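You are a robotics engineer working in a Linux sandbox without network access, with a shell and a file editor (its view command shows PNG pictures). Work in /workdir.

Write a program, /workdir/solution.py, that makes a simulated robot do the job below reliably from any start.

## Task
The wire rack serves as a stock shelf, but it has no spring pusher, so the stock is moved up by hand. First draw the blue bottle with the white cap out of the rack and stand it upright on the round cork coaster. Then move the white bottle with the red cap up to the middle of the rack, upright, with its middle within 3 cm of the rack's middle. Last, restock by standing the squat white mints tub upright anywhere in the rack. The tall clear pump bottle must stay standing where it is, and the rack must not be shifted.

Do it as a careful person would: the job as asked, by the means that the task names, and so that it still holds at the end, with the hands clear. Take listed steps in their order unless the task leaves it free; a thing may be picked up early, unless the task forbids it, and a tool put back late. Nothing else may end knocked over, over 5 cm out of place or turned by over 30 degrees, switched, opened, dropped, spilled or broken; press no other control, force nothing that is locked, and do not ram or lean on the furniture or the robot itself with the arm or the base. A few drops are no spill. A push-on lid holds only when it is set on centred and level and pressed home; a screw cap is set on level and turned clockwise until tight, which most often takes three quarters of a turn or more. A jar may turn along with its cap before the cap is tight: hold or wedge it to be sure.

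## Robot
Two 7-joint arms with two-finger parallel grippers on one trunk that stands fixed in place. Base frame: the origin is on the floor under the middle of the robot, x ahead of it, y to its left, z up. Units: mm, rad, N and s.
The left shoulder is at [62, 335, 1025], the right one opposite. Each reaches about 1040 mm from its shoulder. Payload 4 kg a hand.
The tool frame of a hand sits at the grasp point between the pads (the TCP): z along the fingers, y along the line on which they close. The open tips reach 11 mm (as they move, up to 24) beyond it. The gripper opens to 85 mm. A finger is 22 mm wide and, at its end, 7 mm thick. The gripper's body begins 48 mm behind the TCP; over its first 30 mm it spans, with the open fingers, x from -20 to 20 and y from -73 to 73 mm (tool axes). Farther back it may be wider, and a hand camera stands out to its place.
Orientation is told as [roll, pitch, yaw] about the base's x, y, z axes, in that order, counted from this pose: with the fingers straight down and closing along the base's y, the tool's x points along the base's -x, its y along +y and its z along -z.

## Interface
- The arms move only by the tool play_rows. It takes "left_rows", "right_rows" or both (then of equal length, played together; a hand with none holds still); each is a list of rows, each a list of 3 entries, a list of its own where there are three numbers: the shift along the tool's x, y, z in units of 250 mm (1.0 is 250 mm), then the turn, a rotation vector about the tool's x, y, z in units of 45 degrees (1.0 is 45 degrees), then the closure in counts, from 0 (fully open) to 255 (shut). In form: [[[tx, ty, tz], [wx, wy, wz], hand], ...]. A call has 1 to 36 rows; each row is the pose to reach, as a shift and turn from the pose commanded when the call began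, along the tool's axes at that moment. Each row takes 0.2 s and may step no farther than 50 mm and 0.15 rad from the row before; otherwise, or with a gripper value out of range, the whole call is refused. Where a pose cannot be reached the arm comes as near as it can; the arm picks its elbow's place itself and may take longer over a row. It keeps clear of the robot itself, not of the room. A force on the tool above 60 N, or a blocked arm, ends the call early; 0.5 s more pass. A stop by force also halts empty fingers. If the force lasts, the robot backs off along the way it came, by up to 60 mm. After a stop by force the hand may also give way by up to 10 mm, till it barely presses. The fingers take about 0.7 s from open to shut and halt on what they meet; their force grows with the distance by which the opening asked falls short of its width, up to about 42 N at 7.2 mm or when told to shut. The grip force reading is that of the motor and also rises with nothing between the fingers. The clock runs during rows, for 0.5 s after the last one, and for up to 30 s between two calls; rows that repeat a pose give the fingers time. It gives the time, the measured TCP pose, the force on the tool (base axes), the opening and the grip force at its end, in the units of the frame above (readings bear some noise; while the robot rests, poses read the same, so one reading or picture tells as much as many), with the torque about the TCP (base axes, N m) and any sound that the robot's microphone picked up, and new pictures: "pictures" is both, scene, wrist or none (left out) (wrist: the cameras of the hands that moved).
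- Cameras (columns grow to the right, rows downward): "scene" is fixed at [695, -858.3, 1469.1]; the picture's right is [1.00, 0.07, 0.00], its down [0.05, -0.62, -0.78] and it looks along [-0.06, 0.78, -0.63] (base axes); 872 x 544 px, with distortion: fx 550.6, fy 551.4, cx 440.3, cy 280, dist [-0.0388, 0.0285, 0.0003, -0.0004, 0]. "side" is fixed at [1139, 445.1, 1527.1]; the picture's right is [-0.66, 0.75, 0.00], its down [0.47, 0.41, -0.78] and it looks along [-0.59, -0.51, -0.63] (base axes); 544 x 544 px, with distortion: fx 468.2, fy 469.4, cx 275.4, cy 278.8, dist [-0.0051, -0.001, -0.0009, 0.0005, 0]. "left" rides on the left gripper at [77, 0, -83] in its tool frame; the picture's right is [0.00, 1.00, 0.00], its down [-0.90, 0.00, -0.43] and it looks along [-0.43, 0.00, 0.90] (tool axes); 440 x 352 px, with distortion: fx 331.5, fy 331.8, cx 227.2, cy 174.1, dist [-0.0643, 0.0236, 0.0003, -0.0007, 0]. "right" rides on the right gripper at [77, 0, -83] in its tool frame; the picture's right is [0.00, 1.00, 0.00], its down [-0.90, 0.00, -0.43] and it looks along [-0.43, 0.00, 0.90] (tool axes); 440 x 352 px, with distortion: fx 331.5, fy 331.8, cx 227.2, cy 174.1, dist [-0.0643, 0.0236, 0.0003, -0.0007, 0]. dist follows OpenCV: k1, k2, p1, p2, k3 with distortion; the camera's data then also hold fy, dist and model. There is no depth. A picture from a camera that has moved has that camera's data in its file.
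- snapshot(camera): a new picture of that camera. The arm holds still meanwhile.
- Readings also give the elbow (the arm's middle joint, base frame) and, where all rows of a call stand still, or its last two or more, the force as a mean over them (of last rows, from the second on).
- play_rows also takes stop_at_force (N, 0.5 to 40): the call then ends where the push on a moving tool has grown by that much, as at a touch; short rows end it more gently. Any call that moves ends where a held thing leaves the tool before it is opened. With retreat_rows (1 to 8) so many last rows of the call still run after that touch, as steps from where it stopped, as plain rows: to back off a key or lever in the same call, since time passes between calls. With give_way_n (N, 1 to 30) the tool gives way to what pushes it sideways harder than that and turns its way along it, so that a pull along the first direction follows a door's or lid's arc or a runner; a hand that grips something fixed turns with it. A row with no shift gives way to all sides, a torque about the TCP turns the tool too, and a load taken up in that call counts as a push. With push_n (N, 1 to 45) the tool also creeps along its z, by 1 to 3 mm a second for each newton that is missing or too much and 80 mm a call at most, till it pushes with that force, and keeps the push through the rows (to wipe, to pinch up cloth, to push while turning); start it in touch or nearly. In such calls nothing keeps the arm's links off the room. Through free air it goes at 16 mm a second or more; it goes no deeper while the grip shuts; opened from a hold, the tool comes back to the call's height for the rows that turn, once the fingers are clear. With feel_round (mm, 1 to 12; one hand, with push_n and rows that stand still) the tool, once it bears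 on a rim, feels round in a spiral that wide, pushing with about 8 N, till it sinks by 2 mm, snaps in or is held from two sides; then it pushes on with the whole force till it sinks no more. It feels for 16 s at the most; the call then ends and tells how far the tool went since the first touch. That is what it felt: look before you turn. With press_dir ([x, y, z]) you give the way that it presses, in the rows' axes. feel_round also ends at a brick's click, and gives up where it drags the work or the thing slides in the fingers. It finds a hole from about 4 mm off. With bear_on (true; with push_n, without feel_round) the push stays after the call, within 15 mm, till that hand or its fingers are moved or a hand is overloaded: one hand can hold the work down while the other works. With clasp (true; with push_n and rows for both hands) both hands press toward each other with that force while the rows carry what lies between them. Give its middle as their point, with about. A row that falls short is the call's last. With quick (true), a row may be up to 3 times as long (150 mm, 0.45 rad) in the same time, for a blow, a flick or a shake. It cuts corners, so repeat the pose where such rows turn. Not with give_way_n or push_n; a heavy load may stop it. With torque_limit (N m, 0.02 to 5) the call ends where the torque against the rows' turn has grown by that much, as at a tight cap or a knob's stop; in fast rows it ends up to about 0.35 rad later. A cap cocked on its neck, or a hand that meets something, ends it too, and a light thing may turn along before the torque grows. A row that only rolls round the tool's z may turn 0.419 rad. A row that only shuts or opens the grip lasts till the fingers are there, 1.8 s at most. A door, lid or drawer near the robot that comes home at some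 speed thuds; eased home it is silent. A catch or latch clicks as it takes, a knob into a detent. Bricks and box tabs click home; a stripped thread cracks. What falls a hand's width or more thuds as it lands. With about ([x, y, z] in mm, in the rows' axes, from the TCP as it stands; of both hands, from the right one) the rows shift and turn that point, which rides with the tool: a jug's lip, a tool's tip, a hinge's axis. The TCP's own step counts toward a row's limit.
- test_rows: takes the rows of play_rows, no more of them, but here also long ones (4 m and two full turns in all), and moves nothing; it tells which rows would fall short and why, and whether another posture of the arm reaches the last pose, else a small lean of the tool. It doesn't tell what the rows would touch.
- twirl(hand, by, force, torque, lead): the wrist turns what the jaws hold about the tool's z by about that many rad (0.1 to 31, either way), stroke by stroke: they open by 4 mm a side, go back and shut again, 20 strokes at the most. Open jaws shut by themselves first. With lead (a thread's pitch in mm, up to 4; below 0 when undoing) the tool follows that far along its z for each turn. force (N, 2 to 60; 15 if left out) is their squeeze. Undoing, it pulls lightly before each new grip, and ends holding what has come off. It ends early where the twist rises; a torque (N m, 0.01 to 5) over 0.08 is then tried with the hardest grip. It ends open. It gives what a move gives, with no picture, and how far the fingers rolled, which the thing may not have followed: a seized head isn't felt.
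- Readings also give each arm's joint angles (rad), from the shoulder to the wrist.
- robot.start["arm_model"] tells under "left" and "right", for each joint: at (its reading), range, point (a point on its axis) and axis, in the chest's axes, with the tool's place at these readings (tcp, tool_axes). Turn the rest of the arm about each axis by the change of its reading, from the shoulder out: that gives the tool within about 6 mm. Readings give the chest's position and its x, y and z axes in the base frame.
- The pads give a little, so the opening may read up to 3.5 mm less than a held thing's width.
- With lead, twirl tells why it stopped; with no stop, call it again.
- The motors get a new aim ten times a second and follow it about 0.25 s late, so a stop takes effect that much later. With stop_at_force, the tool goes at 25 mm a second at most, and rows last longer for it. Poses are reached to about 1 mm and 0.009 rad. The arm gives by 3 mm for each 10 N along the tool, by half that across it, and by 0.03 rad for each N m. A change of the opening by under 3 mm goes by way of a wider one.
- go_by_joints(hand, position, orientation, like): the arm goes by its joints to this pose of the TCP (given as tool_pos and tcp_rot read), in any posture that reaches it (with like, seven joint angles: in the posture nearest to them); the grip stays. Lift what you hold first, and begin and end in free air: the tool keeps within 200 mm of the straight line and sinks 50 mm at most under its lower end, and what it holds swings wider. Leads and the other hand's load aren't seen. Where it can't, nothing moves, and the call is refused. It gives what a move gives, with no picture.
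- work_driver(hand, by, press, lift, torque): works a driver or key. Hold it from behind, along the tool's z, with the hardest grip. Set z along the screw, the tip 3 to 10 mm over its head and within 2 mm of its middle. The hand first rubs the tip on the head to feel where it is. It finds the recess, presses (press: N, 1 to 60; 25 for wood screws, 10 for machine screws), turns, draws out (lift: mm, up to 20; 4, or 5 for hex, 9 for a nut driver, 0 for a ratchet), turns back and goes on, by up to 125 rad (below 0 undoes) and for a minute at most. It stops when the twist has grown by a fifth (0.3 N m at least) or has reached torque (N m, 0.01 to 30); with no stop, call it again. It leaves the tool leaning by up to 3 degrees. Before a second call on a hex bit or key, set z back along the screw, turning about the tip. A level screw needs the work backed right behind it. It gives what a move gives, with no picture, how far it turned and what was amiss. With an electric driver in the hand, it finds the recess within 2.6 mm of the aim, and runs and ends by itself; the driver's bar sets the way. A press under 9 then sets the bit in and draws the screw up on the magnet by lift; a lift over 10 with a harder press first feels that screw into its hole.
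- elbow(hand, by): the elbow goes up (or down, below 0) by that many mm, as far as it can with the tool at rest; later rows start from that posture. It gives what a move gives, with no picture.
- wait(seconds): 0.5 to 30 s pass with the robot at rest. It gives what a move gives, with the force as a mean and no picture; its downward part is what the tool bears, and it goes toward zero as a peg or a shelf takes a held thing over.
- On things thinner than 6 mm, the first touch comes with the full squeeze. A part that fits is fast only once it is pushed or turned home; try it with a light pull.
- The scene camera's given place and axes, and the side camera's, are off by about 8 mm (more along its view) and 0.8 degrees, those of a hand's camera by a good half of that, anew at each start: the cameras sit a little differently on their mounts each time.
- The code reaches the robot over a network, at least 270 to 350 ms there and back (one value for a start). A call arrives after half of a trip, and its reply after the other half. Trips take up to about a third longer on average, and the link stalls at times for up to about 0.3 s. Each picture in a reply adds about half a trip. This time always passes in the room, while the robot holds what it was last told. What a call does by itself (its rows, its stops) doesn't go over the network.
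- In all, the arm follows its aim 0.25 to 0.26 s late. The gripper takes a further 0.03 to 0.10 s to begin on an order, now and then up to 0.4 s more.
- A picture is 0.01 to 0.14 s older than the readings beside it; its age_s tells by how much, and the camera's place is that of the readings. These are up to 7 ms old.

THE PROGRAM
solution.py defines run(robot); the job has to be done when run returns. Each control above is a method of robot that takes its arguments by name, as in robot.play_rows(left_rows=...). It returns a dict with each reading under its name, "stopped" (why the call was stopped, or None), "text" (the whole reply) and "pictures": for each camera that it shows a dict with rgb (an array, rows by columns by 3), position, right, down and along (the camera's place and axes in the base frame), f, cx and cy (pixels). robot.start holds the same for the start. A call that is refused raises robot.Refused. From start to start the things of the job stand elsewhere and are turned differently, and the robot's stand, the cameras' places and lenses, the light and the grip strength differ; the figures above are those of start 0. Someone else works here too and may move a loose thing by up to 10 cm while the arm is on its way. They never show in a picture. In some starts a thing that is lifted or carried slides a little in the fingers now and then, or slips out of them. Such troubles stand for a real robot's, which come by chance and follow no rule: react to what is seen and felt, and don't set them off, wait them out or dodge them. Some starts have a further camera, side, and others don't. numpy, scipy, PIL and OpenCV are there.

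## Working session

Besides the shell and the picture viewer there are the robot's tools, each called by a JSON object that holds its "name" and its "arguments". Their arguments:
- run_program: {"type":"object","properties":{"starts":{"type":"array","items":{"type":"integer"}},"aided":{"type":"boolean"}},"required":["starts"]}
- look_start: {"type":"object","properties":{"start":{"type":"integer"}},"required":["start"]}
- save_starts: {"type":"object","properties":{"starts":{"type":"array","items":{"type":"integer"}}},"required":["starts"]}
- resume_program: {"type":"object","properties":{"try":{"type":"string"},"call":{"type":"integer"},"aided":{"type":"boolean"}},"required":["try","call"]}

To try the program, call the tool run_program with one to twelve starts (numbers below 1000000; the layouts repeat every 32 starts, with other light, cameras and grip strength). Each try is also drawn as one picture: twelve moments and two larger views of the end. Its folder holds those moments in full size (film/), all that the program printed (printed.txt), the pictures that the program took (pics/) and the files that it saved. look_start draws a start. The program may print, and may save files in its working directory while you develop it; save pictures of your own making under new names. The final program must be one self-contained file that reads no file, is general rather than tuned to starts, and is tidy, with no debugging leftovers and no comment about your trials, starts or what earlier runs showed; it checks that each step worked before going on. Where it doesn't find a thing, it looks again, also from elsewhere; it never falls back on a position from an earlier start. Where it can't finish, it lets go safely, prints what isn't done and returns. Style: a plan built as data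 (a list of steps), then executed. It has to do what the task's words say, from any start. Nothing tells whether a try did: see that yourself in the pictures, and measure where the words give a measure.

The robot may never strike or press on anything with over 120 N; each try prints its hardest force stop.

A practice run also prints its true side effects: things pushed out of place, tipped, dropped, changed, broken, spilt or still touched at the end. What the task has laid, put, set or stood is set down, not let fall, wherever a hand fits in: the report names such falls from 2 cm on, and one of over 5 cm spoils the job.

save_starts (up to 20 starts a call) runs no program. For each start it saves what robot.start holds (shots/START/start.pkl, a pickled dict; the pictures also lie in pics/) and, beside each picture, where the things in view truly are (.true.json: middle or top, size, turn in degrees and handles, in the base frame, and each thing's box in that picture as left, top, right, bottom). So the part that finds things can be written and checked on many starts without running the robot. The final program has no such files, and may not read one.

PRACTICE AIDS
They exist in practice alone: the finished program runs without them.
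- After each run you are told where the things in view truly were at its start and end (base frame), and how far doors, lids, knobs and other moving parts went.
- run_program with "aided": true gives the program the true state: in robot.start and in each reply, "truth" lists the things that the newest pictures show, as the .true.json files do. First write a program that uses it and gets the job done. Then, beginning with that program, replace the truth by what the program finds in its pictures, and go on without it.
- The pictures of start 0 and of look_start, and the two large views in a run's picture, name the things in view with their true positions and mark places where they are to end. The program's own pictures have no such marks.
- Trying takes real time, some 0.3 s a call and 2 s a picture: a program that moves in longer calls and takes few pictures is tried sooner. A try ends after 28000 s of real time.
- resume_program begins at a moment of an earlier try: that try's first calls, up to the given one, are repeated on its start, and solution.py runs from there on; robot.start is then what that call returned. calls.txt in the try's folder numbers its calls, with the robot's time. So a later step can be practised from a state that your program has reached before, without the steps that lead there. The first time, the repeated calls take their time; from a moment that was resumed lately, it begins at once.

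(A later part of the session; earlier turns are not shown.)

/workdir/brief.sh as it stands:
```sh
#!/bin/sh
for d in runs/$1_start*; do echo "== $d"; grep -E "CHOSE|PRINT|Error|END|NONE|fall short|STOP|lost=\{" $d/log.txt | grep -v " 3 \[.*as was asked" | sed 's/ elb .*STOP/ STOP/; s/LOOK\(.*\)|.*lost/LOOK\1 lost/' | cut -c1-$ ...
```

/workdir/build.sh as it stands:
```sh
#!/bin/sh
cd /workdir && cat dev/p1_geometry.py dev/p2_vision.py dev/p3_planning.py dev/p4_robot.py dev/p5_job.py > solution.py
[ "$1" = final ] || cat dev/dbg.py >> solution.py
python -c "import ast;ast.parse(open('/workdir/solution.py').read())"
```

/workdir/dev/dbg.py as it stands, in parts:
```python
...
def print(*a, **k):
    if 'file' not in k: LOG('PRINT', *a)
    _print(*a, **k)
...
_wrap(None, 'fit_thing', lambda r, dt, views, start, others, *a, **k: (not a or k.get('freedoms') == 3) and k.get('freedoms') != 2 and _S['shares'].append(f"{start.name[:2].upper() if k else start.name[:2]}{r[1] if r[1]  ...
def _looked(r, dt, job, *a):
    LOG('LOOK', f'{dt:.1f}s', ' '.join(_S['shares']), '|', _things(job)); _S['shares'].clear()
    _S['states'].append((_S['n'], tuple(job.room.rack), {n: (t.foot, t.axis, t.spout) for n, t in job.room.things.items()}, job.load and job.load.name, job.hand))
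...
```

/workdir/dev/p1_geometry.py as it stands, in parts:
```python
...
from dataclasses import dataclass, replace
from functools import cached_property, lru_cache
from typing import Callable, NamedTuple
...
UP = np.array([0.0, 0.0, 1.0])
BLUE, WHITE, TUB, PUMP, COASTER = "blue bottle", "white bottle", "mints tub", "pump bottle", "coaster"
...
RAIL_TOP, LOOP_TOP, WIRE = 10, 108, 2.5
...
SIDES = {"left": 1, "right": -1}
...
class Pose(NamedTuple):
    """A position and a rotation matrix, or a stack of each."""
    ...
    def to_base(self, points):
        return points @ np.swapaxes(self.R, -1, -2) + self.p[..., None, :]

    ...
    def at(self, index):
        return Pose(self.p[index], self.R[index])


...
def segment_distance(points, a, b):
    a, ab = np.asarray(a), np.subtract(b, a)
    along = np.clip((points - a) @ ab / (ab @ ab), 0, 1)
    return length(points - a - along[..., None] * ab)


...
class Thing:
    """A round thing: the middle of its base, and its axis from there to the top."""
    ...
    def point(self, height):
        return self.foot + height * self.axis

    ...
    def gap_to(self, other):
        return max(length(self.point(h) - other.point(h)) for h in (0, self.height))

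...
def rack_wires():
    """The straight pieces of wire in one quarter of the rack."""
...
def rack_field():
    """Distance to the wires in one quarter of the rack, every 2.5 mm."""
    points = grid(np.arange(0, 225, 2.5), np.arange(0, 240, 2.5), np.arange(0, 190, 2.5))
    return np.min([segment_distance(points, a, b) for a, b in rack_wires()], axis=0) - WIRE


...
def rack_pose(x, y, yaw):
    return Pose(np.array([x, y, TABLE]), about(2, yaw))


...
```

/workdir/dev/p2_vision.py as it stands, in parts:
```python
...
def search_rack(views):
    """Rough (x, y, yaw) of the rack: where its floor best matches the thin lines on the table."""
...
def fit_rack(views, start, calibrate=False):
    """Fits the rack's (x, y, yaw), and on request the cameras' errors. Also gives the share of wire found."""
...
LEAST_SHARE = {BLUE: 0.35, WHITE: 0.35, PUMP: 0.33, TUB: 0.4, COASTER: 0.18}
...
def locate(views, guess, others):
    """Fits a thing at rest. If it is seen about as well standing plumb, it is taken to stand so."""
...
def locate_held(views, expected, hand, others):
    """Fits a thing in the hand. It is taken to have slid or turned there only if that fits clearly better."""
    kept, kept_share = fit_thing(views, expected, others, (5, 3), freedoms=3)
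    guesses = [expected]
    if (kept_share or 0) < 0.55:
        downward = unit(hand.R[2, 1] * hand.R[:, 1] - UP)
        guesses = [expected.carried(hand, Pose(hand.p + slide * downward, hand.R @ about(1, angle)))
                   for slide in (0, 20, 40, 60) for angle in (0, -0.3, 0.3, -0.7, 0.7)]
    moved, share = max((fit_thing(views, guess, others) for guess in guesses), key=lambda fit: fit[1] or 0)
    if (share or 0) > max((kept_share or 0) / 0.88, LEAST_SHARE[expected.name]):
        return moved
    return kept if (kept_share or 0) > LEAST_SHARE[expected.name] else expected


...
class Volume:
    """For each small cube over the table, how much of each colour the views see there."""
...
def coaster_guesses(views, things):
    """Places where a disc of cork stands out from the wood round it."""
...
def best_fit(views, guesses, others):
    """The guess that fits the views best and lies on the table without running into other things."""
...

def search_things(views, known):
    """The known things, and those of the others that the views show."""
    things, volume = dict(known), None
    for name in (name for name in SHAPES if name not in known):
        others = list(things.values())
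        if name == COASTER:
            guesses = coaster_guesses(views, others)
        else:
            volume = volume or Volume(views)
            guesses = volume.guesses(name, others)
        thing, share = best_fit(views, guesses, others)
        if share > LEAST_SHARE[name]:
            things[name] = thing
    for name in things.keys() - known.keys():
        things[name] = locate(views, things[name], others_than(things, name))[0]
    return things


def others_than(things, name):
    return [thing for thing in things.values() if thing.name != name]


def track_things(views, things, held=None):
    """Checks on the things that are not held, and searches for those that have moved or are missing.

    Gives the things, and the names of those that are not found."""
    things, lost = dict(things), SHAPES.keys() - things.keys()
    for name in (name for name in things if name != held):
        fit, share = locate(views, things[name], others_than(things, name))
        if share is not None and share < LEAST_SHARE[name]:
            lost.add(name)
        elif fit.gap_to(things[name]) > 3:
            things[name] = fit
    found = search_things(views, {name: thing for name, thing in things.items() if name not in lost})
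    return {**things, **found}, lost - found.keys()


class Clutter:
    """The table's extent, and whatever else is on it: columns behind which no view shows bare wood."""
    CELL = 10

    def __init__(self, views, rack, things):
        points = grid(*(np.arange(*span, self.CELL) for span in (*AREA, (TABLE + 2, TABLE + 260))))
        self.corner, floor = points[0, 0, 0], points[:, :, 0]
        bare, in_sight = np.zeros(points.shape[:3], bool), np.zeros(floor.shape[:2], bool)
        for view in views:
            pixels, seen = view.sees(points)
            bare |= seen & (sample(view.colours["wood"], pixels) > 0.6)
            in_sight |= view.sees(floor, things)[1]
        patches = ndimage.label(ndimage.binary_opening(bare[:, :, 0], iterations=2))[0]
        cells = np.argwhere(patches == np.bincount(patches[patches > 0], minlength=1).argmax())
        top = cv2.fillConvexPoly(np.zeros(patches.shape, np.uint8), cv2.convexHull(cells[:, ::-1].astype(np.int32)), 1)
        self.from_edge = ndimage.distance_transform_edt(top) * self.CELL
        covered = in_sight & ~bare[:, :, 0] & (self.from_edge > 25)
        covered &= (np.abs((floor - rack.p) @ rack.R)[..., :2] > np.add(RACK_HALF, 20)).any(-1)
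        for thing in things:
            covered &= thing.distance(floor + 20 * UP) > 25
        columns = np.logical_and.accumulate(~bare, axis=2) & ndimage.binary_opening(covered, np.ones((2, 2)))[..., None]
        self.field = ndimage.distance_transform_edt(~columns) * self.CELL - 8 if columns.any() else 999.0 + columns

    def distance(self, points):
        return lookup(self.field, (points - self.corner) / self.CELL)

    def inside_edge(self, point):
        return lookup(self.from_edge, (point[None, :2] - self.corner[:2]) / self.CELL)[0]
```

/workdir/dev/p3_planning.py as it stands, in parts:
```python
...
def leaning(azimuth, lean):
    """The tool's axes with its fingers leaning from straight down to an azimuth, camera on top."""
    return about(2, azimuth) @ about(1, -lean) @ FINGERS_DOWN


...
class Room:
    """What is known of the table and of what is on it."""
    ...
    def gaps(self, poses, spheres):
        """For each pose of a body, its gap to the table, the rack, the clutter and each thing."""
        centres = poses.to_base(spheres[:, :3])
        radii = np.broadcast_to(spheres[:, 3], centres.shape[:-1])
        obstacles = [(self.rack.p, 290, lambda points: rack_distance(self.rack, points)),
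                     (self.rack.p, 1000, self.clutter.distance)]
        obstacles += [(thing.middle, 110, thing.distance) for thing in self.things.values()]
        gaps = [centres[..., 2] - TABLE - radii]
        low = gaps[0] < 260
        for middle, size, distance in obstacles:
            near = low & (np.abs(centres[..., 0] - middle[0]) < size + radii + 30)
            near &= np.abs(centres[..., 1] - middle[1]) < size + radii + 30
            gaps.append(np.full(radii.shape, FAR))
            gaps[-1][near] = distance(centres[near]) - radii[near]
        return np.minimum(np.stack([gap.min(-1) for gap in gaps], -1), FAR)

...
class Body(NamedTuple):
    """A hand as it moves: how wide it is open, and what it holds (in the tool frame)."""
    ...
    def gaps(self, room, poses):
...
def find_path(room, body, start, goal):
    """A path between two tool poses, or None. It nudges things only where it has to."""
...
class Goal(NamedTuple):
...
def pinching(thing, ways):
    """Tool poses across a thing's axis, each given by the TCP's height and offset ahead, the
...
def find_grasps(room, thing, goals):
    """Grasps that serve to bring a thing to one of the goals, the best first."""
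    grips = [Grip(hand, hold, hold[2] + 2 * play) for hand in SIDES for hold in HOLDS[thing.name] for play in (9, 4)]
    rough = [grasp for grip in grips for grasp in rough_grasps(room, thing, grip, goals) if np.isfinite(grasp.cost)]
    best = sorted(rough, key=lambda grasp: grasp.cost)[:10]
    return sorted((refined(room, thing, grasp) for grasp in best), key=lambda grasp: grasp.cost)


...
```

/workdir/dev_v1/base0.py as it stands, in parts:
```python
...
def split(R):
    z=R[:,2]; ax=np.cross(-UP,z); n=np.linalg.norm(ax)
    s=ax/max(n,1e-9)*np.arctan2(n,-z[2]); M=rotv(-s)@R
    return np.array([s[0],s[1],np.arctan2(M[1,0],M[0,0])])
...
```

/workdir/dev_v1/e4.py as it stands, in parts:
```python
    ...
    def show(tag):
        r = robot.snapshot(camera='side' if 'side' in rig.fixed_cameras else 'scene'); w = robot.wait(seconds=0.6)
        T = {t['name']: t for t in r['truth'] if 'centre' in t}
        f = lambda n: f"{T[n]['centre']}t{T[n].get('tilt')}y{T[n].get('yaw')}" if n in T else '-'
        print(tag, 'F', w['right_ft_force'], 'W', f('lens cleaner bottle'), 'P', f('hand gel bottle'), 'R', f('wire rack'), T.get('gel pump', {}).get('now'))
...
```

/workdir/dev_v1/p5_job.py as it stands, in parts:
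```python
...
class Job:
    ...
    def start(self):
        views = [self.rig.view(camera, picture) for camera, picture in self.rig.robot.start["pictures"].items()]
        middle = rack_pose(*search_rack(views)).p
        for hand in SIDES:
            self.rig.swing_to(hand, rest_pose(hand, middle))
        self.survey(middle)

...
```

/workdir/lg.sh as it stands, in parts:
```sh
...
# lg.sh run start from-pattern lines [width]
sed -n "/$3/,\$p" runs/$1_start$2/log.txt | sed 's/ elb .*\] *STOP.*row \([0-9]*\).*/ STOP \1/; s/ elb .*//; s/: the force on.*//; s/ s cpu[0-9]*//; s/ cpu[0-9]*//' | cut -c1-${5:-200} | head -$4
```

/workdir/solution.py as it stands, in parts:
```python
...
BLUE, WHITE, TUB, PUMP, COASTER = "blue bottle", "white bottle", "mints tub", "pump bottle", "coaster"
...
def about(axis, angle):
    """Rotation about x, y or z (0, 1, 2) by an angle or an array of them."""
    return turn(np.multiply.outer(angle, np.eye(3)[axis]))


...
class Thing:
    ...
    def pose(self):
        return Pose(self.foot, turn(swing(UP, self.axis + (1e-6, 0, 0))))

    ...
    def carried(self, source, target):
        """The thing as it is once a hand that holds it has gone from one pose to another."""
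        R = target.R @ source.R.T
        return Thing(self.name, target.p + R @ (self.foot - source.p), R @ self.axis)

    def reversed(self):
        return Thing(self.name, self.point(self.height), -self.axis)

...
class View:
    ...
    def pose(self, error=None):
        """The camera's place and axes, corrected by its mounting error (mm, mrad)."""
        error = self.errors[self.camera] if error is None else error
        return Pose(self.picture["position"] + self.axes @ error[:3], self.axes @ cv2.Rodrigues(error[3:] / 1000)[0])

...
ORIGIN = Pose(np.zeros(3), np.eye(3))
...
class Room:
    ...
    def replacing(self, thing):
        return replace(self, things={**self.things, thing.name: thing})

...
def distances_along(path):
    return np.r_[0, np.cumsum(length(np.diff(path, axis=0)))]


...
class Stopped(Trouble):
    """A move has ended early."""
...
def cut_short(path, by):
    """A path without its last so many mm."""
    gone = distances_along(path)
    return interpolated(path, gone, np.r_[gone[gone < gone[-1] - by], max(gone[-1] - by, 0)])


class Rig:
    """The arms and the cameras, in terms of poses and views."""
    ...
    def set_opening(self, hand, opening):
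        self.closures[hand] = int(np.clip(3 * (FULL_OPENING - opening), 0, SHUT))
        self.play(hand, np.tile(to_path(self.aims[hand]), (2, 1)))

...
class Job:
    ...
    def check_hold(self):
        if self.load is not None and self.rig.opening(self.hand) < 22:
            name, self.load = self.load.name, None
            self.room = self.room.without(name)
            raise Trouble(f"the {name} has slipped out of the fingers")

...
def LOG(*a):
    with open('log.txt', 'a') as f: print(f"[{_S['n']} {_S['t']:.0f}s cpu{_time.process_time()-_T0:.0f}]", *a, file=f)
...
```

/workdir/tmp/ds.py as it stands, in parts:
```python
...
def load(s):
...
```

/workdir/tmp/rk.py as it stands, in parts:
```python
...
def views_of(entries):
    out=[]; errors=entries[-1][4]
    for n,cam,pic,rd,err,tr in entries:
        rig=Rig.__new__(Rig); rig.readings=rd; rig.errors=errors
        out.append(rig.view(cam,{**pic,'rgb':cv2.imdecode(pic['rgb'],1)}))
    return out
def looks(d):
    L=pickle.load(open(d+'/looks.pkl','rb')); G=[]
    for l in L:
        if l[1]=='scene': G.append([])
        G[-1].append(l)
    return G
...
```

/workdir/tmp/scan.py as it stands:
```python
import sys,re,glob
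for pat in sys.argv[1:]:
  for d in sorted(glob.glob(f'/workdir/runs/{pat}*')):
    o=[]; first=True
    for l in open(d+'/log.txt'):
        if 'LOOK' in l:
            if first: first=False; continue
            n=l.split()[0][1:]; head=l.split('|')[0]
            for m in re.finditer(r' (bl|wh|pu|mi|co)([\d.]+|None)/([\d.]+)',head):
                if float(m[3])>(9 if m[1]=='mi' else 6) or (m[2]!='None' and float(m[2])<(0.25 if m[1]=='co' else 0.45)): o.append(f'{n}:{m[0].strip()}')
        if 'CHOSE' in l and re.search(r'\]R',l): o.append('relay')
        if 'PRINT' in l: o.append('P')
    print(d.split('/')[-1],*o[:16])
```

{"name": "run_program", "arguments": {"starts": [10018,20006,30023,40012,50029,60016,70003,80021,90006,100031]}}

```text
start 10018: the simulator could not run this start; take another

start 20006: the simulator could not run this start; take another

start 30023: the program ran to its end; ended at 290 s after 124 calls; force stops 0; side effects: none; picture: runs/013_start30023/film.png
truly, at the start (base frame, mm): hand lotion bottle middle [752.0, 45.0, 825.0], turned -90.0 degrees; coaster top [834.0, 310.0, 774.0], turned 22.0 degrees; lens cleaner bottle middle [890.0, 45.0, 825.0], turned -91.0 degrees; wire rack top [822.0, 115.0, 778.0], turned -90.0 degrees; mints tub middle [770.0, -260.0, 794.0], turned -90.0 degrees; hand gel bottle middle [877.0, -91.0, 848.0], turned -90.0 degrees; hand lotion cap middle [752.0, 45.0, 892.0], turned -90.0 degrees; mints cap middle [770.0, -260.0, 820.0], turned -90.0 degrees
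truly, at the end (base frame, mm): hand lotion bottle middle [834.0, 309.0, 831.0], turned -90.0 degrees; coaster top [834.0, 309.0, 774.0], turned 22.0 degrees; lens cleaner bottle middle [822.0, 114.0, 836.0], turned -89.0 degrees; wire rack top [822.0, 115.0, 778.0], turned -90.0 degrees; mints tub middle [819.0, 32.0, 805.0], turned -76.0 degrees; hand gel bottle middle [877.0, -91.0, 848.0], turned -90.0 degrees; hand lotion cap middle [834.0, 309.0, 898.0], turned -90.0 degrees
truly, parts that move: gel pump slides from 0 (shut) to 14 (open) mm: -0 at the start, -0 to -0 on the way, -0 at the end; latch of network plug A turns from 0 (shut) to 4 (open) degrees: -0 at the start, -0 to -0 on the way, -0 at the end

start 40012: the program ran to its end; ended at 273 s after 118 calls; force stops 0; side effects: none; picture: runs/013_start40012/film.png
truly, at the start (base frame, mm): hand lotion bottle middle [752.0, 170.0, 825.0], turned -90.0 degrees; coaster top [702.0, 643.0, 774.0], turned 116.0 degrees; lens cleaner bottle middle [892.0, 170.0, 825.0], turned -90.0 degrees; wire rack top [822.0, 170.0, 778.0], turned -90.0 degrees; mints tub middle [770.0, -115.0, 794.0], turned -90.0 degrees; hand gel bottle middle [877.0, 250.0, 849.0], turned -90.0 degrees
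truly, at the end (base frame, mm): hand lotion bottle middle [700.0, 643.0, 831.0], turned -89.0 degrees; coaster top [702.0, 643.0, 774.0], turned 116.0 degrees; lens cleaner bottle middle [820.0, 169.0, 836.0], turned -91.0 degrees; wire rack top [822.0, 170.0, 778.0], turned -90.0 degrees; mints tub middle [820.0, 73.0, 805.0], turned -100.0 degrees; hand gel bottle middle [877.0, 250.0, 849.0], turned -90.0 degrees; hand lotion cap middle [700.0, 643.0, 898.0], turned -89.0 degrees; gel pump middle [877.0, 255.0, 962.0], slid to -0.0 (shut 0.0, open 14.0)
truly, parts that move: gel pump slides from 0 (shut) to 14 (open) mm: -0 at the start, -0 to -0 on the way, -0 at the end; latch of network plug A turns from 0 (shut) to 4 (open) degrees: -0 at the start, -0 to -0 on the way, -0 at the end

start 50029: the program ran to its end; ended at 276 s after 123 calls; force stops 0; side effects: none; picture: runs/013_start50029/film.png
truly, at the start (base frame, mm): hand lotion bottle middle [752.0, 118.0, 825.0], turned -90.0 degrees; coaster top [839.0, 520.0, 774.0], turned -180.0 degrees; lens cleaner bottle middle [890.0, 118.0, 825.0], turned -91.0 degrees; wire rack top [822.0, 188.0, 778.0], turned -90.0 degrees; mints tub middle [770.0, -167.0, 794.0], turned -90.0 degrees; hand gel bottle middle [877.0, -53.0, 848.0], turned -90.0 degrees; hand lotion cap middle [752.0, 118.0, 892.0], turned -90.0 degrees; mints cap middle [770.0, -167.0, 820.0], turned -90.0 degrees
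truly, at the end (base frame, mm): hand lotion bottle middle [838.0, 519.0, 831.0], turned -89.0 degrees; coaster top [839.0, 520.0, 774.0], turned -180.0 degrees; lens cleaner bottle middle [821.0, 187.0, 836.0], turned -89.0 degrees; wire rack top [822.0, 188.0, 778.0], turned -90.0 degrees; mints tub middle [823.0, 269.0, 804.0], turned -91.0 degrees; hand gel bottle middle [877.0, -53.0, 848.0], turned -90.0 degrees; hand lotion cap middle [838.0, 519.0, 898.0], turned -89.0 degrees
truly, parts that move: gel pump slides from 0 (shut) to 14 (open) mm: -0 at the start, -0 to -0 on the way, -0 at the end; latch of network plug A turns from 0 (shut) to 4 (open) degrees: -0 at the start, -0 to -0 on the way, -0 at the end

start 60016: the simulator could not run this start; take another

start 70003: the simulator could not run this start; take another

start 80021: the program ran to its end; ended at 280 s after 123 calls; force stops 0; side effects: none; picture: runs/013_start80021/film.png
truly, at the start (base frame, mm): hand lotion bottle middle [802.0, -126.0, 825.0], turned -90.0 degrees; coaster top [725.0, 288.0, 774.0], turned -91.0 degrees; lens cleaner bottle middle [924.0, -136.0, 825.0], turned -90.0 degrees; wire rack top [872.0, -56.0, 778.0], turned -90.0 degrees; mints tub middle [820.0, -391.0, 794.0], turned -90.0 degrees; hand gel bottle middle [927.0, -278.0, 848.0], turned -90.0 degrees; hand lotion cap middle [802.0, -126.0, 892.0], turned -90.0 degrees; mints cap middle [820.0, -391.0, 820.0], turned -90.0 degrees
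truly, at the end (base frame, mm): hand lotion bottle middle [725.0, 289.0, 831.0], turned -90.0 degrees; coaster top [725.0, 288.0, 774.0], turned -91.0 degrees; lens cleaner bottle middle [871.0, -56.0, 836.0], turned -91.0 degrees; wire rack top [872.0, -56.0, 778.0], turned -90.0 degrees; mints tub middle [870.0, -139.0, 805.0], turned -89.0 degrees; hand gel bottle middle [927.0, -278.0, 848.0], turned -90.0 degrees; hand lotion cap middle [725.0, 289.0, 898.0], turned -90.0 degrees
truly, parts that move: gel pump slides from 0 (shut) to 14 (open) mm: -0 at the start, -0 to -0 on the way, -0 at the end

start 90006: the simulator could not run this start; take another

start 100031: the simulator could not run this start; take another
```

```bash
cd /workdir && ls shots | sort -n | tr '\n' ' '; echo; ls runs | grep ^013; python tmp/scan.py 013; ./brief.sh 013 160
```

```text
0 1 2 3 4 5 6 7 8 9 10 11 12 13 14 15 16 17 18 19 20 21 22 23 24 25 26 27 28 29 30 31 
013_start100031
013_start10018
013_start20006
013_start30023
013_start40012
013_start50029
013_start60016
013_start70003
013_start80021
013_start90006
013_start100031 40:bl0.6/38.1 40:bl0.61/38.2 40:bl0.18/20.2 40:bl0.07/35.3 40:bl0.6/20.8 40:bl0.6/41.0 40:bl0.59/40.4 40:bl0.22/25.8 40:bl0.07/35.9 40:bl0.6/40.9 40:bl0.59/51.0 40:bl0.56/50.7 40:bl0.06/37.6 40:bl0.06/41.2 40:bl0.16/30.8 40:bl0.12/40.4
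013_start10018 34:wh0.71/6.8 40:bl0.58/38.2 40:bl0.58/38.4 40:bl0.08/5.0 40:bl0.04/33.4 40:bl0.58/19.9 40:bl0.58/40.3 40:bl0.58/40.6 40:bl0.09/20.9 40:bl0.19/64.3 40:bl0.26/23.9 40:bl0.55/49.6 40:bl0.11/29.1 40:bl0.08/45.1 40:bl0.02/18.5 40:bl0.13/25.9
013_start20006 40:bl0.53/38.7 40:bl0.53/37.2 40:bl0.06/5.2 40:bl0.05/45.1 40:bl0.53/19.2 40:bl0.53/40.5 40:bl0.53/39.0 40:bl0.08/22.5 40:bl0.04/36.8 40:bl0.38/36.7 40:bl0.3/46.3 40:bl0.09/31.4 40:bl0.03/19.5 40:bl0.02/16.1 40:bl0.1/25.4 40:bl0.08/36.7
013_start30023 41:bl0.12/17.2 41:bl0.46/38.0 41:bl0.07/26.2 41:bl0.06/43.3 41:bl0.46/19.5 41:bl0.36/41.1 41:bl0.46/39.6 41:bl0.11/40.7 41:bl0.05/37.1 41:bl0.13/10.4 41:bl0.04/19.9 41:bl0.09/35.0 41:bl0.03/15.5 41:bl0.02/12.6 41:bl0.11/24.4 41:bl0.02/17.3
013_start40012
013_start50029
013_start60016 34:bl0.5/35.7 34:bl0.39/38.9 34:bl0.2/7.2 34:bl0.05/21.6 34:bl0.48/20.5 34:bl0.5/37.9 34:bl0.32/39.0 34:bl0.21/23.7 34:bl0.06/25.9 34:bl0.5/40.3 34:bl0.51/48.7 34:bl0.19/49.9 34:bl0.15/38.2 34:bl0.12/57.5 34:bl0.11/26.7 34:bl0.13/25.4
013_start70003
013_start80021
013_start90006 34:bl0.56/37.0 34:bl0.58/39.2 34:bl0.12/4.6 34:bl0.24/72.3 34:bl0.58/20.2 34:bl0.56/39.3 34:bl0.58/40.9 34:bl0.14/32.8 34:bl0.22/63.5 34:bl0.2/25.0 34:bl0.57/49.9 34:bl0.17/40.1 34:bl0.14/38.4 34:bl0.07/48.1 34:bl0.13/28.8 34:bl0.13/40.9
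== runs/013_start100031
[19 49s cpu37] CHOSE blue bottle l c1.8 h127-1 play9.0 lean45^ spin[-3.1 -3.8] goal[792.1 342.7 774. ] 11.8s
[54 144s cpu69] CHOSE white bottle r c1.9 h127-1 play9.0 lean48^ spin[-0.5 -1.2] goal[ 872.1 -199.2  778. ] 10.6s
[89 216s cpu96] CHOSE mints tub r c5.0 h60+1 play9.0 lean34^ spin[ 48.9 -24.5] goal[ 873.9 -117.1  778. ] 11.2s
== runs/013_start10018
[19 47s cpu35] CHOSE blue bottle l c1.7 h128-0 play9.0 lean41^ spin[2.1 1.8] goal[799.9 407.  774. ] 10.8s
[54 137s cpu67] CHOSE white bottle l c1.9 h130-2 play9.0 lean35^ spin[-0.3 -0.2] goal[831.8  95.6 778. ] 10.8s
[89 206s cpu96] CHOSE mints tub l c3.9 h58-0 play9.0 lean33^ spin[-28.  -26.2] goal[833.6 177.7 778. ] 11.4s
== runs/013_start20006
[19 46s cpu37] CHOSE blue bottle l c1.7 h128-0 play9.0 lean41^ spin[2.1 1.8] goal[820.3 255.2 774. ] 12.3s
[54 136s cpu70] CHOSE white bottle r c1.8 h129+0 play9.0 lean41^ spin[-0.6 -0.2] goal[821.5 -13.7 778. ] 11.0s
[89 204s cpu97] CHOSE mints tub r c2.9 h55+2 play9.0 lean22^ spin[52.8 52.9] goal[819.6 -95.7 778. ] 10.8s
[123 274s cpu115] END
== runs/013_start30023
[19 47s cpu36] CHOSE blue bottle l c2.0 h131-3 play9.0 lean35^ spin[-21.4 -22. ] goal[832.9 310.8 774. ] 12.5s
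[55 139s cpu69] CHOSE white bottle l c1.8 h128-0 play9.0 lean43^ spin[-5.7 -4.9] goal[821.2 115.4 778. ] 11.2s
[90 213s cpu97] CHOSE mints tub r c3.6 h55-2 play9.0 lean29^ spin[10.6 22.8] goal[818.9  33.5 778. ] 11.1s
[124 288s cpu115] END
== runs/013_start40012
[19 48s cpu35] CHOSE blue bottle l c1.7 h128-1 play9.0 lean36^ spin[-1.4 -1.5] goal[702.2 645.3 774. ] 11.0s
[54 134s cpu62] CHOSE white bottle l c2.4 h132-3 play9.0 lean42^ spin[19.1 19.1] goal[821.8 169.9 778. ] 11.0s
[84 199s cpu86] CHOSE mints tub l c3.1 h55+3 play9.0 lean26^ spin[-43.9 -53.8] goal[819.5  73.9 778. ] 10.9s
[118 270s cpu102] END
== runs/013_start50029
[19 47s cpu34] CHOSE blue bottle l c1.7 h128-0 play9.0 lean41^ spin[2.1 1.8] goal[839.9 522.3 774. ] 11.1s
[54 133s cpu62] CHOSE white bottle l c1.7 h127-0 play9.0 lean43^ spin[-0.9 -0.6] goal[821.4 187.7 778. ] 10.0s
[89 200s cpu89] CHOSE mints tub l c3.7 h58-1 play9.0 lean32^ spin[-26.1 -25.6] goal[823.2 269.7 778. ] 11.8s
[123 274s cpu108] END
== runs/013_start60016
[19 52s cpu36] CHOSE blue bottle l c1.7 h128-0 play9.0 lean41^ spin[2.1 1.8] goal[688.  700.9 774. ] 11.8s
[54 145s cpu71] CHOSE white bottle l c1.9 h128-2 play9.0 lean34^ spin[-2.  -2.1] goal[781.1 145.  778. ] 11.5s
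[89 214s cpu98] CHOSE mints tub l c2.8 h55+2 play9.0 lean21^ spin[-40.9 -56.4] goal[782.7 227.1 778. ] 11.5s
== runs/013_start70003
[19 47s cpu34] CHOSE blue bottle l c1.7 h128-0 play9.0 lean41^ spin[2.1 1.8] goal[792.2 486.8 774. ] 11.0s
[54 134s cpu63] CHOSE white bottle l c1.9 h129-1 play9.0 lean46^ spin[-1.9 -1.4] goal[821.5 -60.2 778. ] 11.2s
[89 205s cpu90] CHOSE mints tub r c3.7 h54+1 play9.0 lean29^ spin[59.1 52.1] goal[823.7  35.8 778. ] 11.3s
[124 278s cpu107] END
== runs/013_start80021
[19 47s cpu35] CHOSE blue bottle l c1.8 h125-1 play9.0 lean45^ spin[-3.1 -3.1] goal[725.3 288.2 774. ] 11.9s
[54 138s cpu62] CHOSE white bottle r c1.8 h127-0 play9.0 lean42^ spin[-1.9 -1.6] goal[872.1 -56.9 778. ] 9.8s
[89 208s cpu88] CHOSE mints tub r c3.5 h57-4 play9.0 lean27^ spin[22.  23.1] goal[ 870.2 -138.9  778. ] 9.8s
[123 278s cpu106] END
== runs/013_start90006
[19 50s cpu34] CHOSE blue bottle l c1.7 h128-0 play9.0 lean41^ spin[2.1 1.8] goal[665.3 389.1 774. ] 13.7s
[54 143s cpu68] CHOSE white bottle l c1.9 h129-2 play9.0 lean34^ spin[-3.2 -3.2] goal[ 682.1 -154.7  778. ] 12.9s
[89 219s cpu97] CHOSE mints tub r c2.5 h54-3 play9.0 lean-3v spin[-113.9 -113.7] goal[684.4 -58.7 778. ] 12.6s
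```

```bash
cd /workdir && df -h /workdir /tmp | cat; free -m; du -sh runs; for s in 10018 20006 60016 70003 90006 100031; do echo "== $s"; ls -la runs/013_start$s | awk '{print $5,$9}' | tr '\n' ';'; echo; tail -n 2 runs/013_start$s/log.txt | cut -c1-200; tail -n 1 runs/013_start$s/calls.txt; done
```

```text
Filesystem      Size  Used Avail Use% Mounted on
/dev/vda        252G  3.9G   78G   5% /
/dev/vda        252G  3.9G   78G   5% /
               total        used        free      shared  buff/cache   available
Mem:            3987         368        3448          13         399        3619
Swap:              0           0           0
2.3G	runs
== 10018
 ;4096 .;4096 ..;4096 .link;11903 log.txt;4096 pics;0 printed.txt;78761 solution.py;
[99 243s cpu101]    play l 5 5 [762.7, -184.5, 846.7] F [0.3, -0.3, -0.7] op 50.9 elb [ 350   63 1170] q [ 0.8  1.2  0.4  0.6 -0.3  0.8 -0.1]  
[100 247s cpu101]    play l 15  [809.0, 182.3, 897.7] F [0.3, -0.5, -0.6] op 50.9 elb [ 379  271 1292] q [ 0.2  0.9  0.2  1.1 -0.5  0.7  0.7]  
== 20006
 ;4096 .;4096 ..;2515 calls.txt;4096 film;1463854 film.png;14233 log.txt;24562916 looks.pkl;4096 pics;0 printed.txt;78761 solution.py;5053 states.pkl;
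[123 274s cpu115] LOOK 2.2s R[821.4 -13.6]-1.3/0.66 bl0.74/2.8 wh0.88/2.3 pu0.8/2.7 mi0.7/0.8 co0.42/0.2 | blue[821 252   6]t0 whit[821 -13  11]t0 pump[ 877 -215    0]t0 mint[820 -95  12]t0 coas[821 2
[123 274s cpu115] END
123 275.6 s snapshot
== 60016
 ;4096 .;4096 ..;4096 .link;13581 log.txt;4096 pics;0 printed.txt;78761 solution.py;
[115 271s cpu111] LOOK 1.7s R[780.6 145.3]-1.2/0.60 bl0.59/3.2 wh0.73/2.0 pu0.77/2.2 mi0.73/1.5 co0.47/2.1 | blue[688 701   5]t0 whit[781 144  11]t0 pump[831  64   0]t0 mint[782 228  11]t0 coas[688 70
[115 271s cpu113]   path L511 c711 top1190 min7.8 1.5s ends 7.8 60.0
== 70003
 ;4096 .;4096 ..;12288 .link;14101 log.txt;25522481 looks.pkl;4096 pics;0 printed.txt;78761 solution.py;5163 states.pkl;
[124 278s cpu107] LOOK 1.8s R[821.4 -60.1]-1.3/0.61 bl0.8/0.7 wh0.85/1.1 pu0.76/2.6 mi0.85/1.7 co0.56/0.4 | blue[790 488   5]t0 whit[821 -61  10]t0 pump[ 877 -141    0]t0 mint[823  35  11]t0 coas[792 
[124 278s cpu107] END
== 90006
 ;4096 .;4096 ..;4096 .link;13476 log.txt;4096 pics;0 printed.txt;78761 solution.py;
[115 278s cpu111] LOOK 1.7s R[ 681.8 -154.9]-1.3/0.58 bl0.73/1.8 wh0.79/3.3 pu0.7/1.9 mi0.73/1.4 co0.48/0.8 | blue[666 389   6]t0 whit[ 683 -155    9]t0 pump[ 733 -237    0]t0 mint[685 -58  10]t0 coas
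[115 278s cpu112]   path L610 c770 top1190 min9.3 1.7s ends 9.3 60.0
== 100031
 ;4096 .;4096 ..;4096 .link;12063 log.txt;4096 pics;0 printed.txt;78761 solution.py;
[99 252s cpu102]    play r 4 5 [815.8, -420.6, 842.8] F [0.3, 0.2, -0.4] op 50.4 elb [ 418 -466 1197] q [-0.4  1.1 -0.1  0.7 -0.6  1.1  1.4]  
[100 257s cpu102]    play r 19  [840.1, -114.7, 891.8] F [-0.4, -0.4, 0.1] op 50.4 elb [ 367 -107 1200] q [ 0.6  1.1  0.8  0.8 -0.4  0.9 -0.7]  tail: cannot open 'runs/013_start10018/calls.txt' for reading: No such file or directory
tail: cannot open 'runs/013_start60016/calls.txt' for reading: No such file or directory
tail: cannot open 'runs/013_start70003/calls.txt' for reading: No such file or directory
tail: cannot open 'runs/013_start90006/calls.txt' for reading: No such file or directory
tail: cannot open 'runs/013_start100031/calls.txt' for reading: No such file or directory
```

```bash
cd /workdir && for d in runs/013_*; do echo "$d $(stat -c '%w' $d/log.txt | cut -c12-19) $(stat -c '%y' $d/log.txt | cut -c12-19)"; done; for d in runs/012_*; do echo "$d $(stat -c '%w' $d/log.txt | cut -c12-19) $(stat -c '%y' $d/log.txt | cut -c12-19)"; done; dmesg 2>/dev/null | tail -8; ls -la runs/013_start10018/.link | head; ps aux --sort=-rss | head -8 | cut -c1-200
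```

```text
runs/013_start100031 21:06:26 21:17:23
runs/013_start10018 21:06:41 21:17:23
runs/013_start20006 21:04:42 21:17:01
runs/013_start30023 21:04:37 21:17:03
runs/013_start40012 21:04:39 21:14:02
runs/013_start50029 21:04:41 21:16:24
runs/013_start60016 21:05:52 21:17:25
runs/013_start70003 21:05:53 21:17:17
runs/013_start80021 21:05:43 21:16:53
runs/013_start90006 21:05:50 21:17:28
runs/012_start1010 20:46:24 20:55:30
runs/012_start2034 20:44:18 20:55:31
runs/012_start3003 20:46:21 20:55:27
runs/012_start4005 20:44:24 20:53:27
runs/012_start5007 20:46:22 20:55:07
runs/012_start6012 20:44:26 20:56:37
runs/012_start7013 20:44:29 20:53:24
runs/012_start8014 20:46:21 20:55:14
total 848
drwxr-xr-x 2 agent agent 4096 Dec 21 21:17 .
drwxr-xr-x 4 agent agent 4096 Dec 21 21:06 ..
-rw-r--r-- 1 agent agent 3195 Jan  1  1970 answer0
-rw-r--r-- 1 agent agent 1531 Jan  1  1970 answer1
-rw-r--r-- 1 agent agent   86 Jan  1  1970 answer10
-rw-r--r-- 1 agent agent 1677 Jan  1  1970 answer100
-rw-r--r-- 1 agent agent   88 Jan  1  1970 answer101
-rw-r--r-- 1 agent agent   86 Jan  1  1970 answer102
-rw-r--r-- 1 agent agent 1675 Jan  1  1970 answer11
USER       PID %CPU %MEM    VSZ   RSS TTY      STAT START   TIME COMMAND
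root         1  0.5  0.3  67720 13260 ?        S<Ll 17:13   1:26 /process_api --firecracker-init --addr 0.0.0.0:2024 --max-ws-buffer-size 32768 --block-local-connections --log-vsock-port 5002 --contro
agent      447  0.0  0.1   6112  5172 ?        Ss   17:13   0:00 bash /dev/fd/3
agent     4936  100  0.1   7112  4188 ?        R    21:18   0:00 ps aux --sort=-rss
agent     4821  0.0  0.0   6112  3396 ?        S    21:18   0:00 bash /dev/fd/3
agent     4938  0.0  0.0   7696  3328 ?        S    21:18   0:00 cut -c1-200
agent     4822  5.5  0.0   5852  3168 ?        S    21:18   0:00 bash /dev/fd/3
```

```bash
cd /workdir && for s in 10018 30023 60016 90006; do echo == $s; grep LOOK runs/013_start$s/log.txt | sed 's/|.*//' | awk '{o=$1; for(i=6;i<=NF;i++) if($i ~ /^(BL|WH|MI)/) o=o" "$i" "$(i+1); if(o!=$1) print o}' | tr '\n' ';'; echo; done
cat > tmp/mem.py <<'EOF'
import resource
exec(open('/workdir/tmp/rk.py').read().split("if __name__")[0])
def m(t): print(t, resource.getrusage(resource.RUSAGE_SELF).ru_maxrss//1024,'MB', round(time.process_time(),1))
m('start'); G=looks('/workdir/runs/013_start30023'); m('loaded'); print([len(g) for g in G])
V=views_of(G[1]); m('views'); r=search_rack(V); m('search'); p,sh=fit_rack(V,r,calibrate=True); m('fit')
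th,lost=track_things(V,{}); m('things'); C=Clutter(V,rack_pose(*p),list(th.values())); m('clutter')
room=Room(rack_pose(*p),th,C,{h:Pose(np.array([540.,420*SIDES[h],1190]),leaning(0,1.05)) for h in SIDES})
g=find_grasps(room,th[BLUE],[Goal(Thing(BLUE,th[COASTER].point(6),UP),0)]); m('grasps')
q=find_path(room,Body('left',52),room.hands['left'],pinching(th[BLUE],g[0].ways[0])); m('path')
EOF
python tmp/mem.py
```

```text
== 10018
[34 BL0.61/2.0 bl0.65/2.3;[40 BL0.54/1.1 bl0.58/2.0;[69 WH0.76/1.2 wh0.77/1.7;[75 WH0.69/0.4 wh0.7/1.0;
== 30023
[34 BL0.7/1.5 bl0.73/1.8;[41 BL0.46/0.7 bl0.46/1.7;[70 WH0.58/1.2 wh0.6/1.5;[76 WH0.58/0.5 wh0.62/1.9;[105 MI0.78/1.8 mi0.83/2.1;[111 MI0.73/0.9 mi0.75/3.5;
== 60016
[34 BL0.39/1.6 bl0.49/2.8;[40 BL0.44/0.9 bl0.45/0.7;[69 WH0.73/1.8 wh0.73/2.0;[75 WH0.77/0.9 wh0.78/1.3;[104 MI0.8/2.7 mi0.78/2.8;[110 MI0.66/0.2 mi0.65/0.4;
== 90006
[34 BL0.46/1.7 bl0.56/3.1;[40 BL0.62/0.6 bl0.62/1.0;[69 WH0.72/2.4 wh0.75/2.9;[75 WH0.79/0.3 wh0.79/0.6;[104 MI0.81/0.4 mi0.81/1.2;[110 MI0.72/0.9 mi0.71/2.6;
start 96 MB 1.3
loaded 118 MB 1.4
[4, 8, 4, 4, 4, 4, 4, 4, 4, 4, 4, 4, 4, 4, 4, 4, 4]
views 202 MB 1.8
search 210 MB 2.6
fit 234 MB 5.3
things 307 MB 20.5
clutter 307 MB 21.9
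grasps 417 MB 28.5
path 417 MB 29.7
```

```bash
cd /workdir && python - <<'EOF'
def sub(path, a, b):
    s=open(path).read(); assert s.count(a)==1, (path,a,s.count(a)); open(path,'w').write(s.replace(a,b))
sub('dev/p3_planning.py','''        centres = poses.to_base(spheres[:, :3])
        radii =''','''        if poses.p.size > 1800 and len(poses.p) > 1:    # in halves, to keep the arrays small
            halves = np.array_split(np.arange(len(poses.p)), 2)
            return np.concatenate([self.gaps(poses.at(half), spheres) for half in halves])
        centres = poses.to_base(spheres[:, :3])
        radii =''')
sub('dev/p2_vision.py',"    if (kept_share or 0) < 0.55:","    if (kept_share or 0) < 0.45:")
s=open('dev/dbg.py').read()
s=s.replace("def _looked(","""_lh = locate_held
def locate_held(views, expected, hand, others):
    k = len(_S['shares']); r = _lh(views, expected, hand, others); _S['shares'][k + 2:] = [f'H{r.gap_to(expected):.1f}']; return r
def _looked(""")
open('dev/dbg.py','w').write(s)
EOF
python tmp/mem.py
cat > tmp/shift.py <<'EOF'
import sys; _a=sys.argv[1:]
exec(open('/workdir/tmp/rk.py').read().split("if __name__")[0])
rng=np.random.default_rng(int(_a[0])); NOSIDE=_a[1]=='noside'
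def cases(d):
    G={g[-1][0]:g for g in looks(d)}; S=pickle.load(open(d+'/states.pkl','rb'))
    S=[s for s in S if s[0] in G]
    for i,(n,rack,th,held,hand) in enumerate(S):
        th={k:Thing(k,*v) for k,v in th.items()}
        yield i,n,G[n],th,held,hand,(S[i+1][3] if i+1<len(S) else None),(S[i-1][3] if i else None)
for d in _a[2:]:
    for i,n,g,th,held,hand,nxt,prev in cases(d):
        name = nxt if (held is None and nxt) else COASTER if (held==BLUE and prev is None) else None
        if name is None: continue
        V=views_of([e for e in g if not (NOSIDE and e[1]=='side')]); out=[]
        for dist in (12,20,30,45,65,100):
            a=rng.uniform(0,6.28); t=th[name]
            bel={**th,name:replace(t,foot=t.foot+dist*np.array([np.cos(a),np.sin(a),0]))}
            t0=time.process_time(); r,lost=track_things(V,bel,held)
            e=r[name].gap_to(t); oth=max(r[k].gap_to(th[k]) for k in th if k!=name)
            out.append(f"{dist}:"+('lost' if name in lost else 'ok' if e<5 else f'WRONG{e:.0f}')+(f'+oth{oth:.0f}' if oth>6 else '')+('+L' if lost-{name} else ''))
        print(d[-6:],n,name[:5],*out,flush=True)
EOF
(python tmp/shift.py 1 side runs/013_start{20006,30023,40012} > tmp/s1.txt 2>&1 & python tmp/shift.py 2 side runs/013_start{50029,70003,80021} > tmp/s2.txt 2>&1; wait); cat tmp/s1.txt tmp/s2.txt
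```

```text
start 96 MB 1.1
loaded 118 MB 1.1
[4, 8, 4, 4, 4, 4, 4, 4, 4, 4, 4, 4, 4, 4, 4, 4, 4]
views 202 MB 1.5
search 210 MB 2.1
fit 234 MB 4.6
things 307 MB 19.5
clutter 307 MB 21.0
grasps 417 MB 28.9
path 417 MB 30.5
t20006 25 blue  12:ok 20:ok 30:ok 45:ok 65:ok 100:ok
t20006 34 coast 12:ok 20:ok 30:ok 45:ok 65:ok 100:ok
t20006 60 white 12:ok 20:ok 30:ok 45:ok 65:ok 100:ok
t20006 95 mints 12:ok 20:ok 30:ok 45:ok 65:ok 100:ok
t30023 25 blue  12:ok 20:ok 30:ok 45:ok 65:ok 100:ok
t30023 34 coast 12:ok 20:ok 30:ok 45:ok 65:ok 100:ok
t30023 61 white 12:ok 20:ok 30:ok 45:ok 65:ok 100:ok
t30023 96 mints 12:ok 20:ok 30:ok 45:ok 65:ok 100:ok
t40012 25 blue  12:ok 20:ok 30:ok 45:ok 65:ok 100:ok
t40012 34 coast 12:ok 20:ok 30:ok 45:ok 65:ok 100:ok
t40012 60 white 12:ok 20:ok 30:ok 45:ok 65:ok 100:WRONG97
t40012 90 mints 12:ok 20:ok 30:ok 45:ok 65:ok 100:ok
t50029 25 blue  12:ok 20:ok 30:ok 45:ok 65:ok 100:ok
t50029 34 coast 12:ok 20:ok 30:ok 45:ok 65:ok 100:ok
t50029 60 white 12:ok 20:ok 30:ok 45:ok 65:ok 100:ok
t50029 95 mints 12:ok 20:ok 30:ok 45:ok 65:ok 100:ok
t70003 25 blue  12:ok 20:ok 30:ok 45:ok 65:ok 100:ok
t70003 34 coast 12:ok 20:ok 30:ok 45:ok 65:ok 100:ok
t70003 60 white 12:ok 20:ok 30:ok 45:ok 65:ok 100:ok
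t70003 95 mints 12:ok 20:ok 30:ok 45:ok 65:ok 100:ok
t80021 25 blue  12:ok 20:ok 30:ok 45:ok 65:ok 100:ok
t80021 34 coast 12:ok 20:ok 30:ok 45:ok 65:ok 100:ok
t80021 60 white 12:ok 20:ok 30:ok 45:ok 65:ok 100:ok
t80021 95 mints 12:ok 20:ok 30:ok 45:ok 65:ok 100:ok
```

```bash
cd /workdir && python - <<'EOF'
def sub(path, a, b):
    s=open(path).read(); assert s.count(a)==1, (path,a,s.count(a)); open(path,'w').write(s.replace(a,b))
sub('dev/p1_geometry.py',"return np.min([segment_distance(points, a, b) for a, b in rack_wires()], axis=0) - WIRE","return reduce(np.minimum, (segment_distance(points, a, b) for a, b in rack_wires())) - WIRE")
sub('dev/p1_geometry.py',"import cached_property, lru_cache","import cached_property, lru_cache, reduce")
EOF
python tmp/mem.py | tail -3
(python tmp/shift.py 3 noside runs/013_start{20006,30023,40012} > tmp/s1.txt 2>&1 & python tmp/shift.py 4 noside runs/013_start{50029,70003,80021} > tmp/s2.txt 2>&1; wait); cat tmp/s1.txt tmp/s2.txt | grep -E "lost|WRONG|\+"
```

```text
clutter 307 MB 21.7
grasps 307 MB 29.5
path 307 MB 30.9
t40012 34 coast 12:ok 20:ok 30:WRONG15 45:ok 65:ok 100:ok
t40012 60 white 12:ok 20:ok 30:WRONG43 45:ok 65:ok 100:ok
t70003 60 white 12:ok+oth9 20:ok+oth9 30:ok+oth9 45:ok+oth9 65:ok+oth9 100:ok+oth9
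t70003 95 mints 12:ok 20:ok 30:WRONG16 45:ok 65:ok 100:ok
```

```bash
cd /workdir && python - <<'EOF'
s=open('dev/p2_vision.py').read()
a=s.index('def search_things('); b=s.index('class Clutter:')
s=s[:a]+'''def others_than(things, name):
    return [thing for thing in things.values() if thing.name != name]


def search_things(views, known, last_seen):
    """The known things, and those of the others that the views show."""
    things, volume = dict(known), None
    for name in (name for name in SHAPES if name not in known):
        others = list(things.values())
        if name == COASTER:
            guesses = coaster_guesses(views, others)
        else:
            volume = volume or Volume(views)
            guesses = volume.guesses(name, others)
        thing, share = best_fit(views, guesses + ([last_seen[name]] if name in last_seen else []), others)
        if share > LEAST_SHARE[name]:
            things[name] = thing
    for name in (name for name in things if name not in known):
        things[name] = locate(views, things[name], others_than(things, name))[0]
    return things


def track_things(views, things, held=None):
    """Checks on the things that are not held, and searches for those that have moved or are missing.

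    Gives the things, and the names of those that are not found."""
    things, doubtful = dict(things), set()
    for name in (name for name in things if name != held):
        fit, share = locate(views, things[name], others_than(things, name))
        unseen, moved = share is not None and share < LEAST_SHARE[name], fit.gap_to(things[name])
        if unseen or moved > 9:
            doubtful.add(name)
        if not unseen and moved > 3:
            things[name] = fit
    found = search_things(views, {name: thing for name, thing in things.items() if name not in doubtful}, things)
    return {**things, **found}, SHAPES.keys() - found.keys()


'''+s[b:]
open('dev/p2_vision.py','w').write(s)
EOF
(python tmp/shift.py 3 noside runs/013_start{20006,30023,40012} > tmp/s1.txt 2>&1 & python tmp/shift.py 4 noside runs/013_start{50029,70003,80021} > tmp/s2.txt 2>&1; wait); cat tmp/s1.txt tmp/s2.txt | grep -E "lost|WRONG|\+|Error"
```

```text
t70003 60 white 12:ok+oth9 20:ok+oth9 30:ok+oth9 45:ok+oth9 65:ok+oth9 100:ok+oth9
```

```bash
cd /workdir && cat > dev/faults.py <<'EOF'

# ===== development only: faked troubles =====
import os as _os, re as _re
_m = _re.search(r'start(\d+)', _os.getcwd()); _START = int(_m[1]) if _m else -1
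_F = dict(FAULTS.get(_START, {})); LOG('FAULTS', _os.getcwd(), _F)
_init = Rig.__init__
def _rig_init(self, robot):
    if _F.get('noside'): robot.start = {**robot.start, 'pictures': {k: v for k, v in robot.start['pictures'].items() if k != 'side'}}
    _init(self, robot)
Rig.__init__ = _rig_init
_travel = Job.travel
def _faulty_travel(self, path):
    name = self.load and self.load.name
    if name and ('drop', name) in _F and distances_along(path)[-1] > 30:
        frac = _F.pop(('drop', name)); _travel(self, cut_short(path, distances_along(path)[-1] * (1 - frac)))
        LOG('PRINT FAKE drop at', self.rig.pose(self.hand).p)
        self.rig.set_opening(self.hand, self.grip.opening); self.rig.set_opening(self.hand, 0); self.check_hold()
        raise Stopped('fake')
    _travel(self, path)
    if name and ('slide', name) in _F:
        by, angle = _F.pop(('slide', name)); hand = self.rig.pose(self.hand); t = self.load.carried(ORIGIN, hand)
        self.load = t.carried(hand, Pose(hand.p + by * UP, hand.R @ about(1, angle))).carried(hand, ORIGIN); LOG('PRINT FAKE slide', name)
Job.travel = _faulty_travel
_work = Job.work_at
def _faulty_work(self, step):
    for name in (step.thing, *step.needs):
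        if ('moved', name) in _F:
            t = self.room.things[name]; self.room = self.room.replacing(replace(t, foot=t.foot + _F.pop(('moved', name)))); LOG('PRINT FAKE moved', name)
    if ('flip', step.thing) in _F:
        _F.pop(('flip', step.thing)); self.room = self.room.replacing(self.room.things[step.thing].reversed())
    _work(self, step)
Job.work_at = _faulty_work
EOF
cat > faulty.sh <<'EOF'
#!/bin/sh
cd /workdir && ./build.sh && cat tmp/F.py dev/faults.py >> solution.py && python -c "import ast;ast.parse(open('/workdir/solution.py').read())"
EOF
chmod +x faulty.sh; cat > tmp/F.py <<'EOF'

FAULTS = {
 129: {('drop', BLUE): 0.6},
 132: {('drop', WHITE): 0.8},
 133: {('drop', TUB): 0.6},
 135: {('drop', TUB): 0.95, 'noside': 1},
 140: {'noside': 1, ('moved', BLUE): (20, -70, 0), ('moved', COASTER): (60, -70, 0), ('moved', TUB): (-60, -60, 0)},
 141: {'noside': 1, ('slide', BLUE): (25, 0.2), ('slide', WHITE): (15, -0.3), ('slide', TUB): (12, 0.25)},
}
EOF
./faulty.sh
```

```text
(no output)
```

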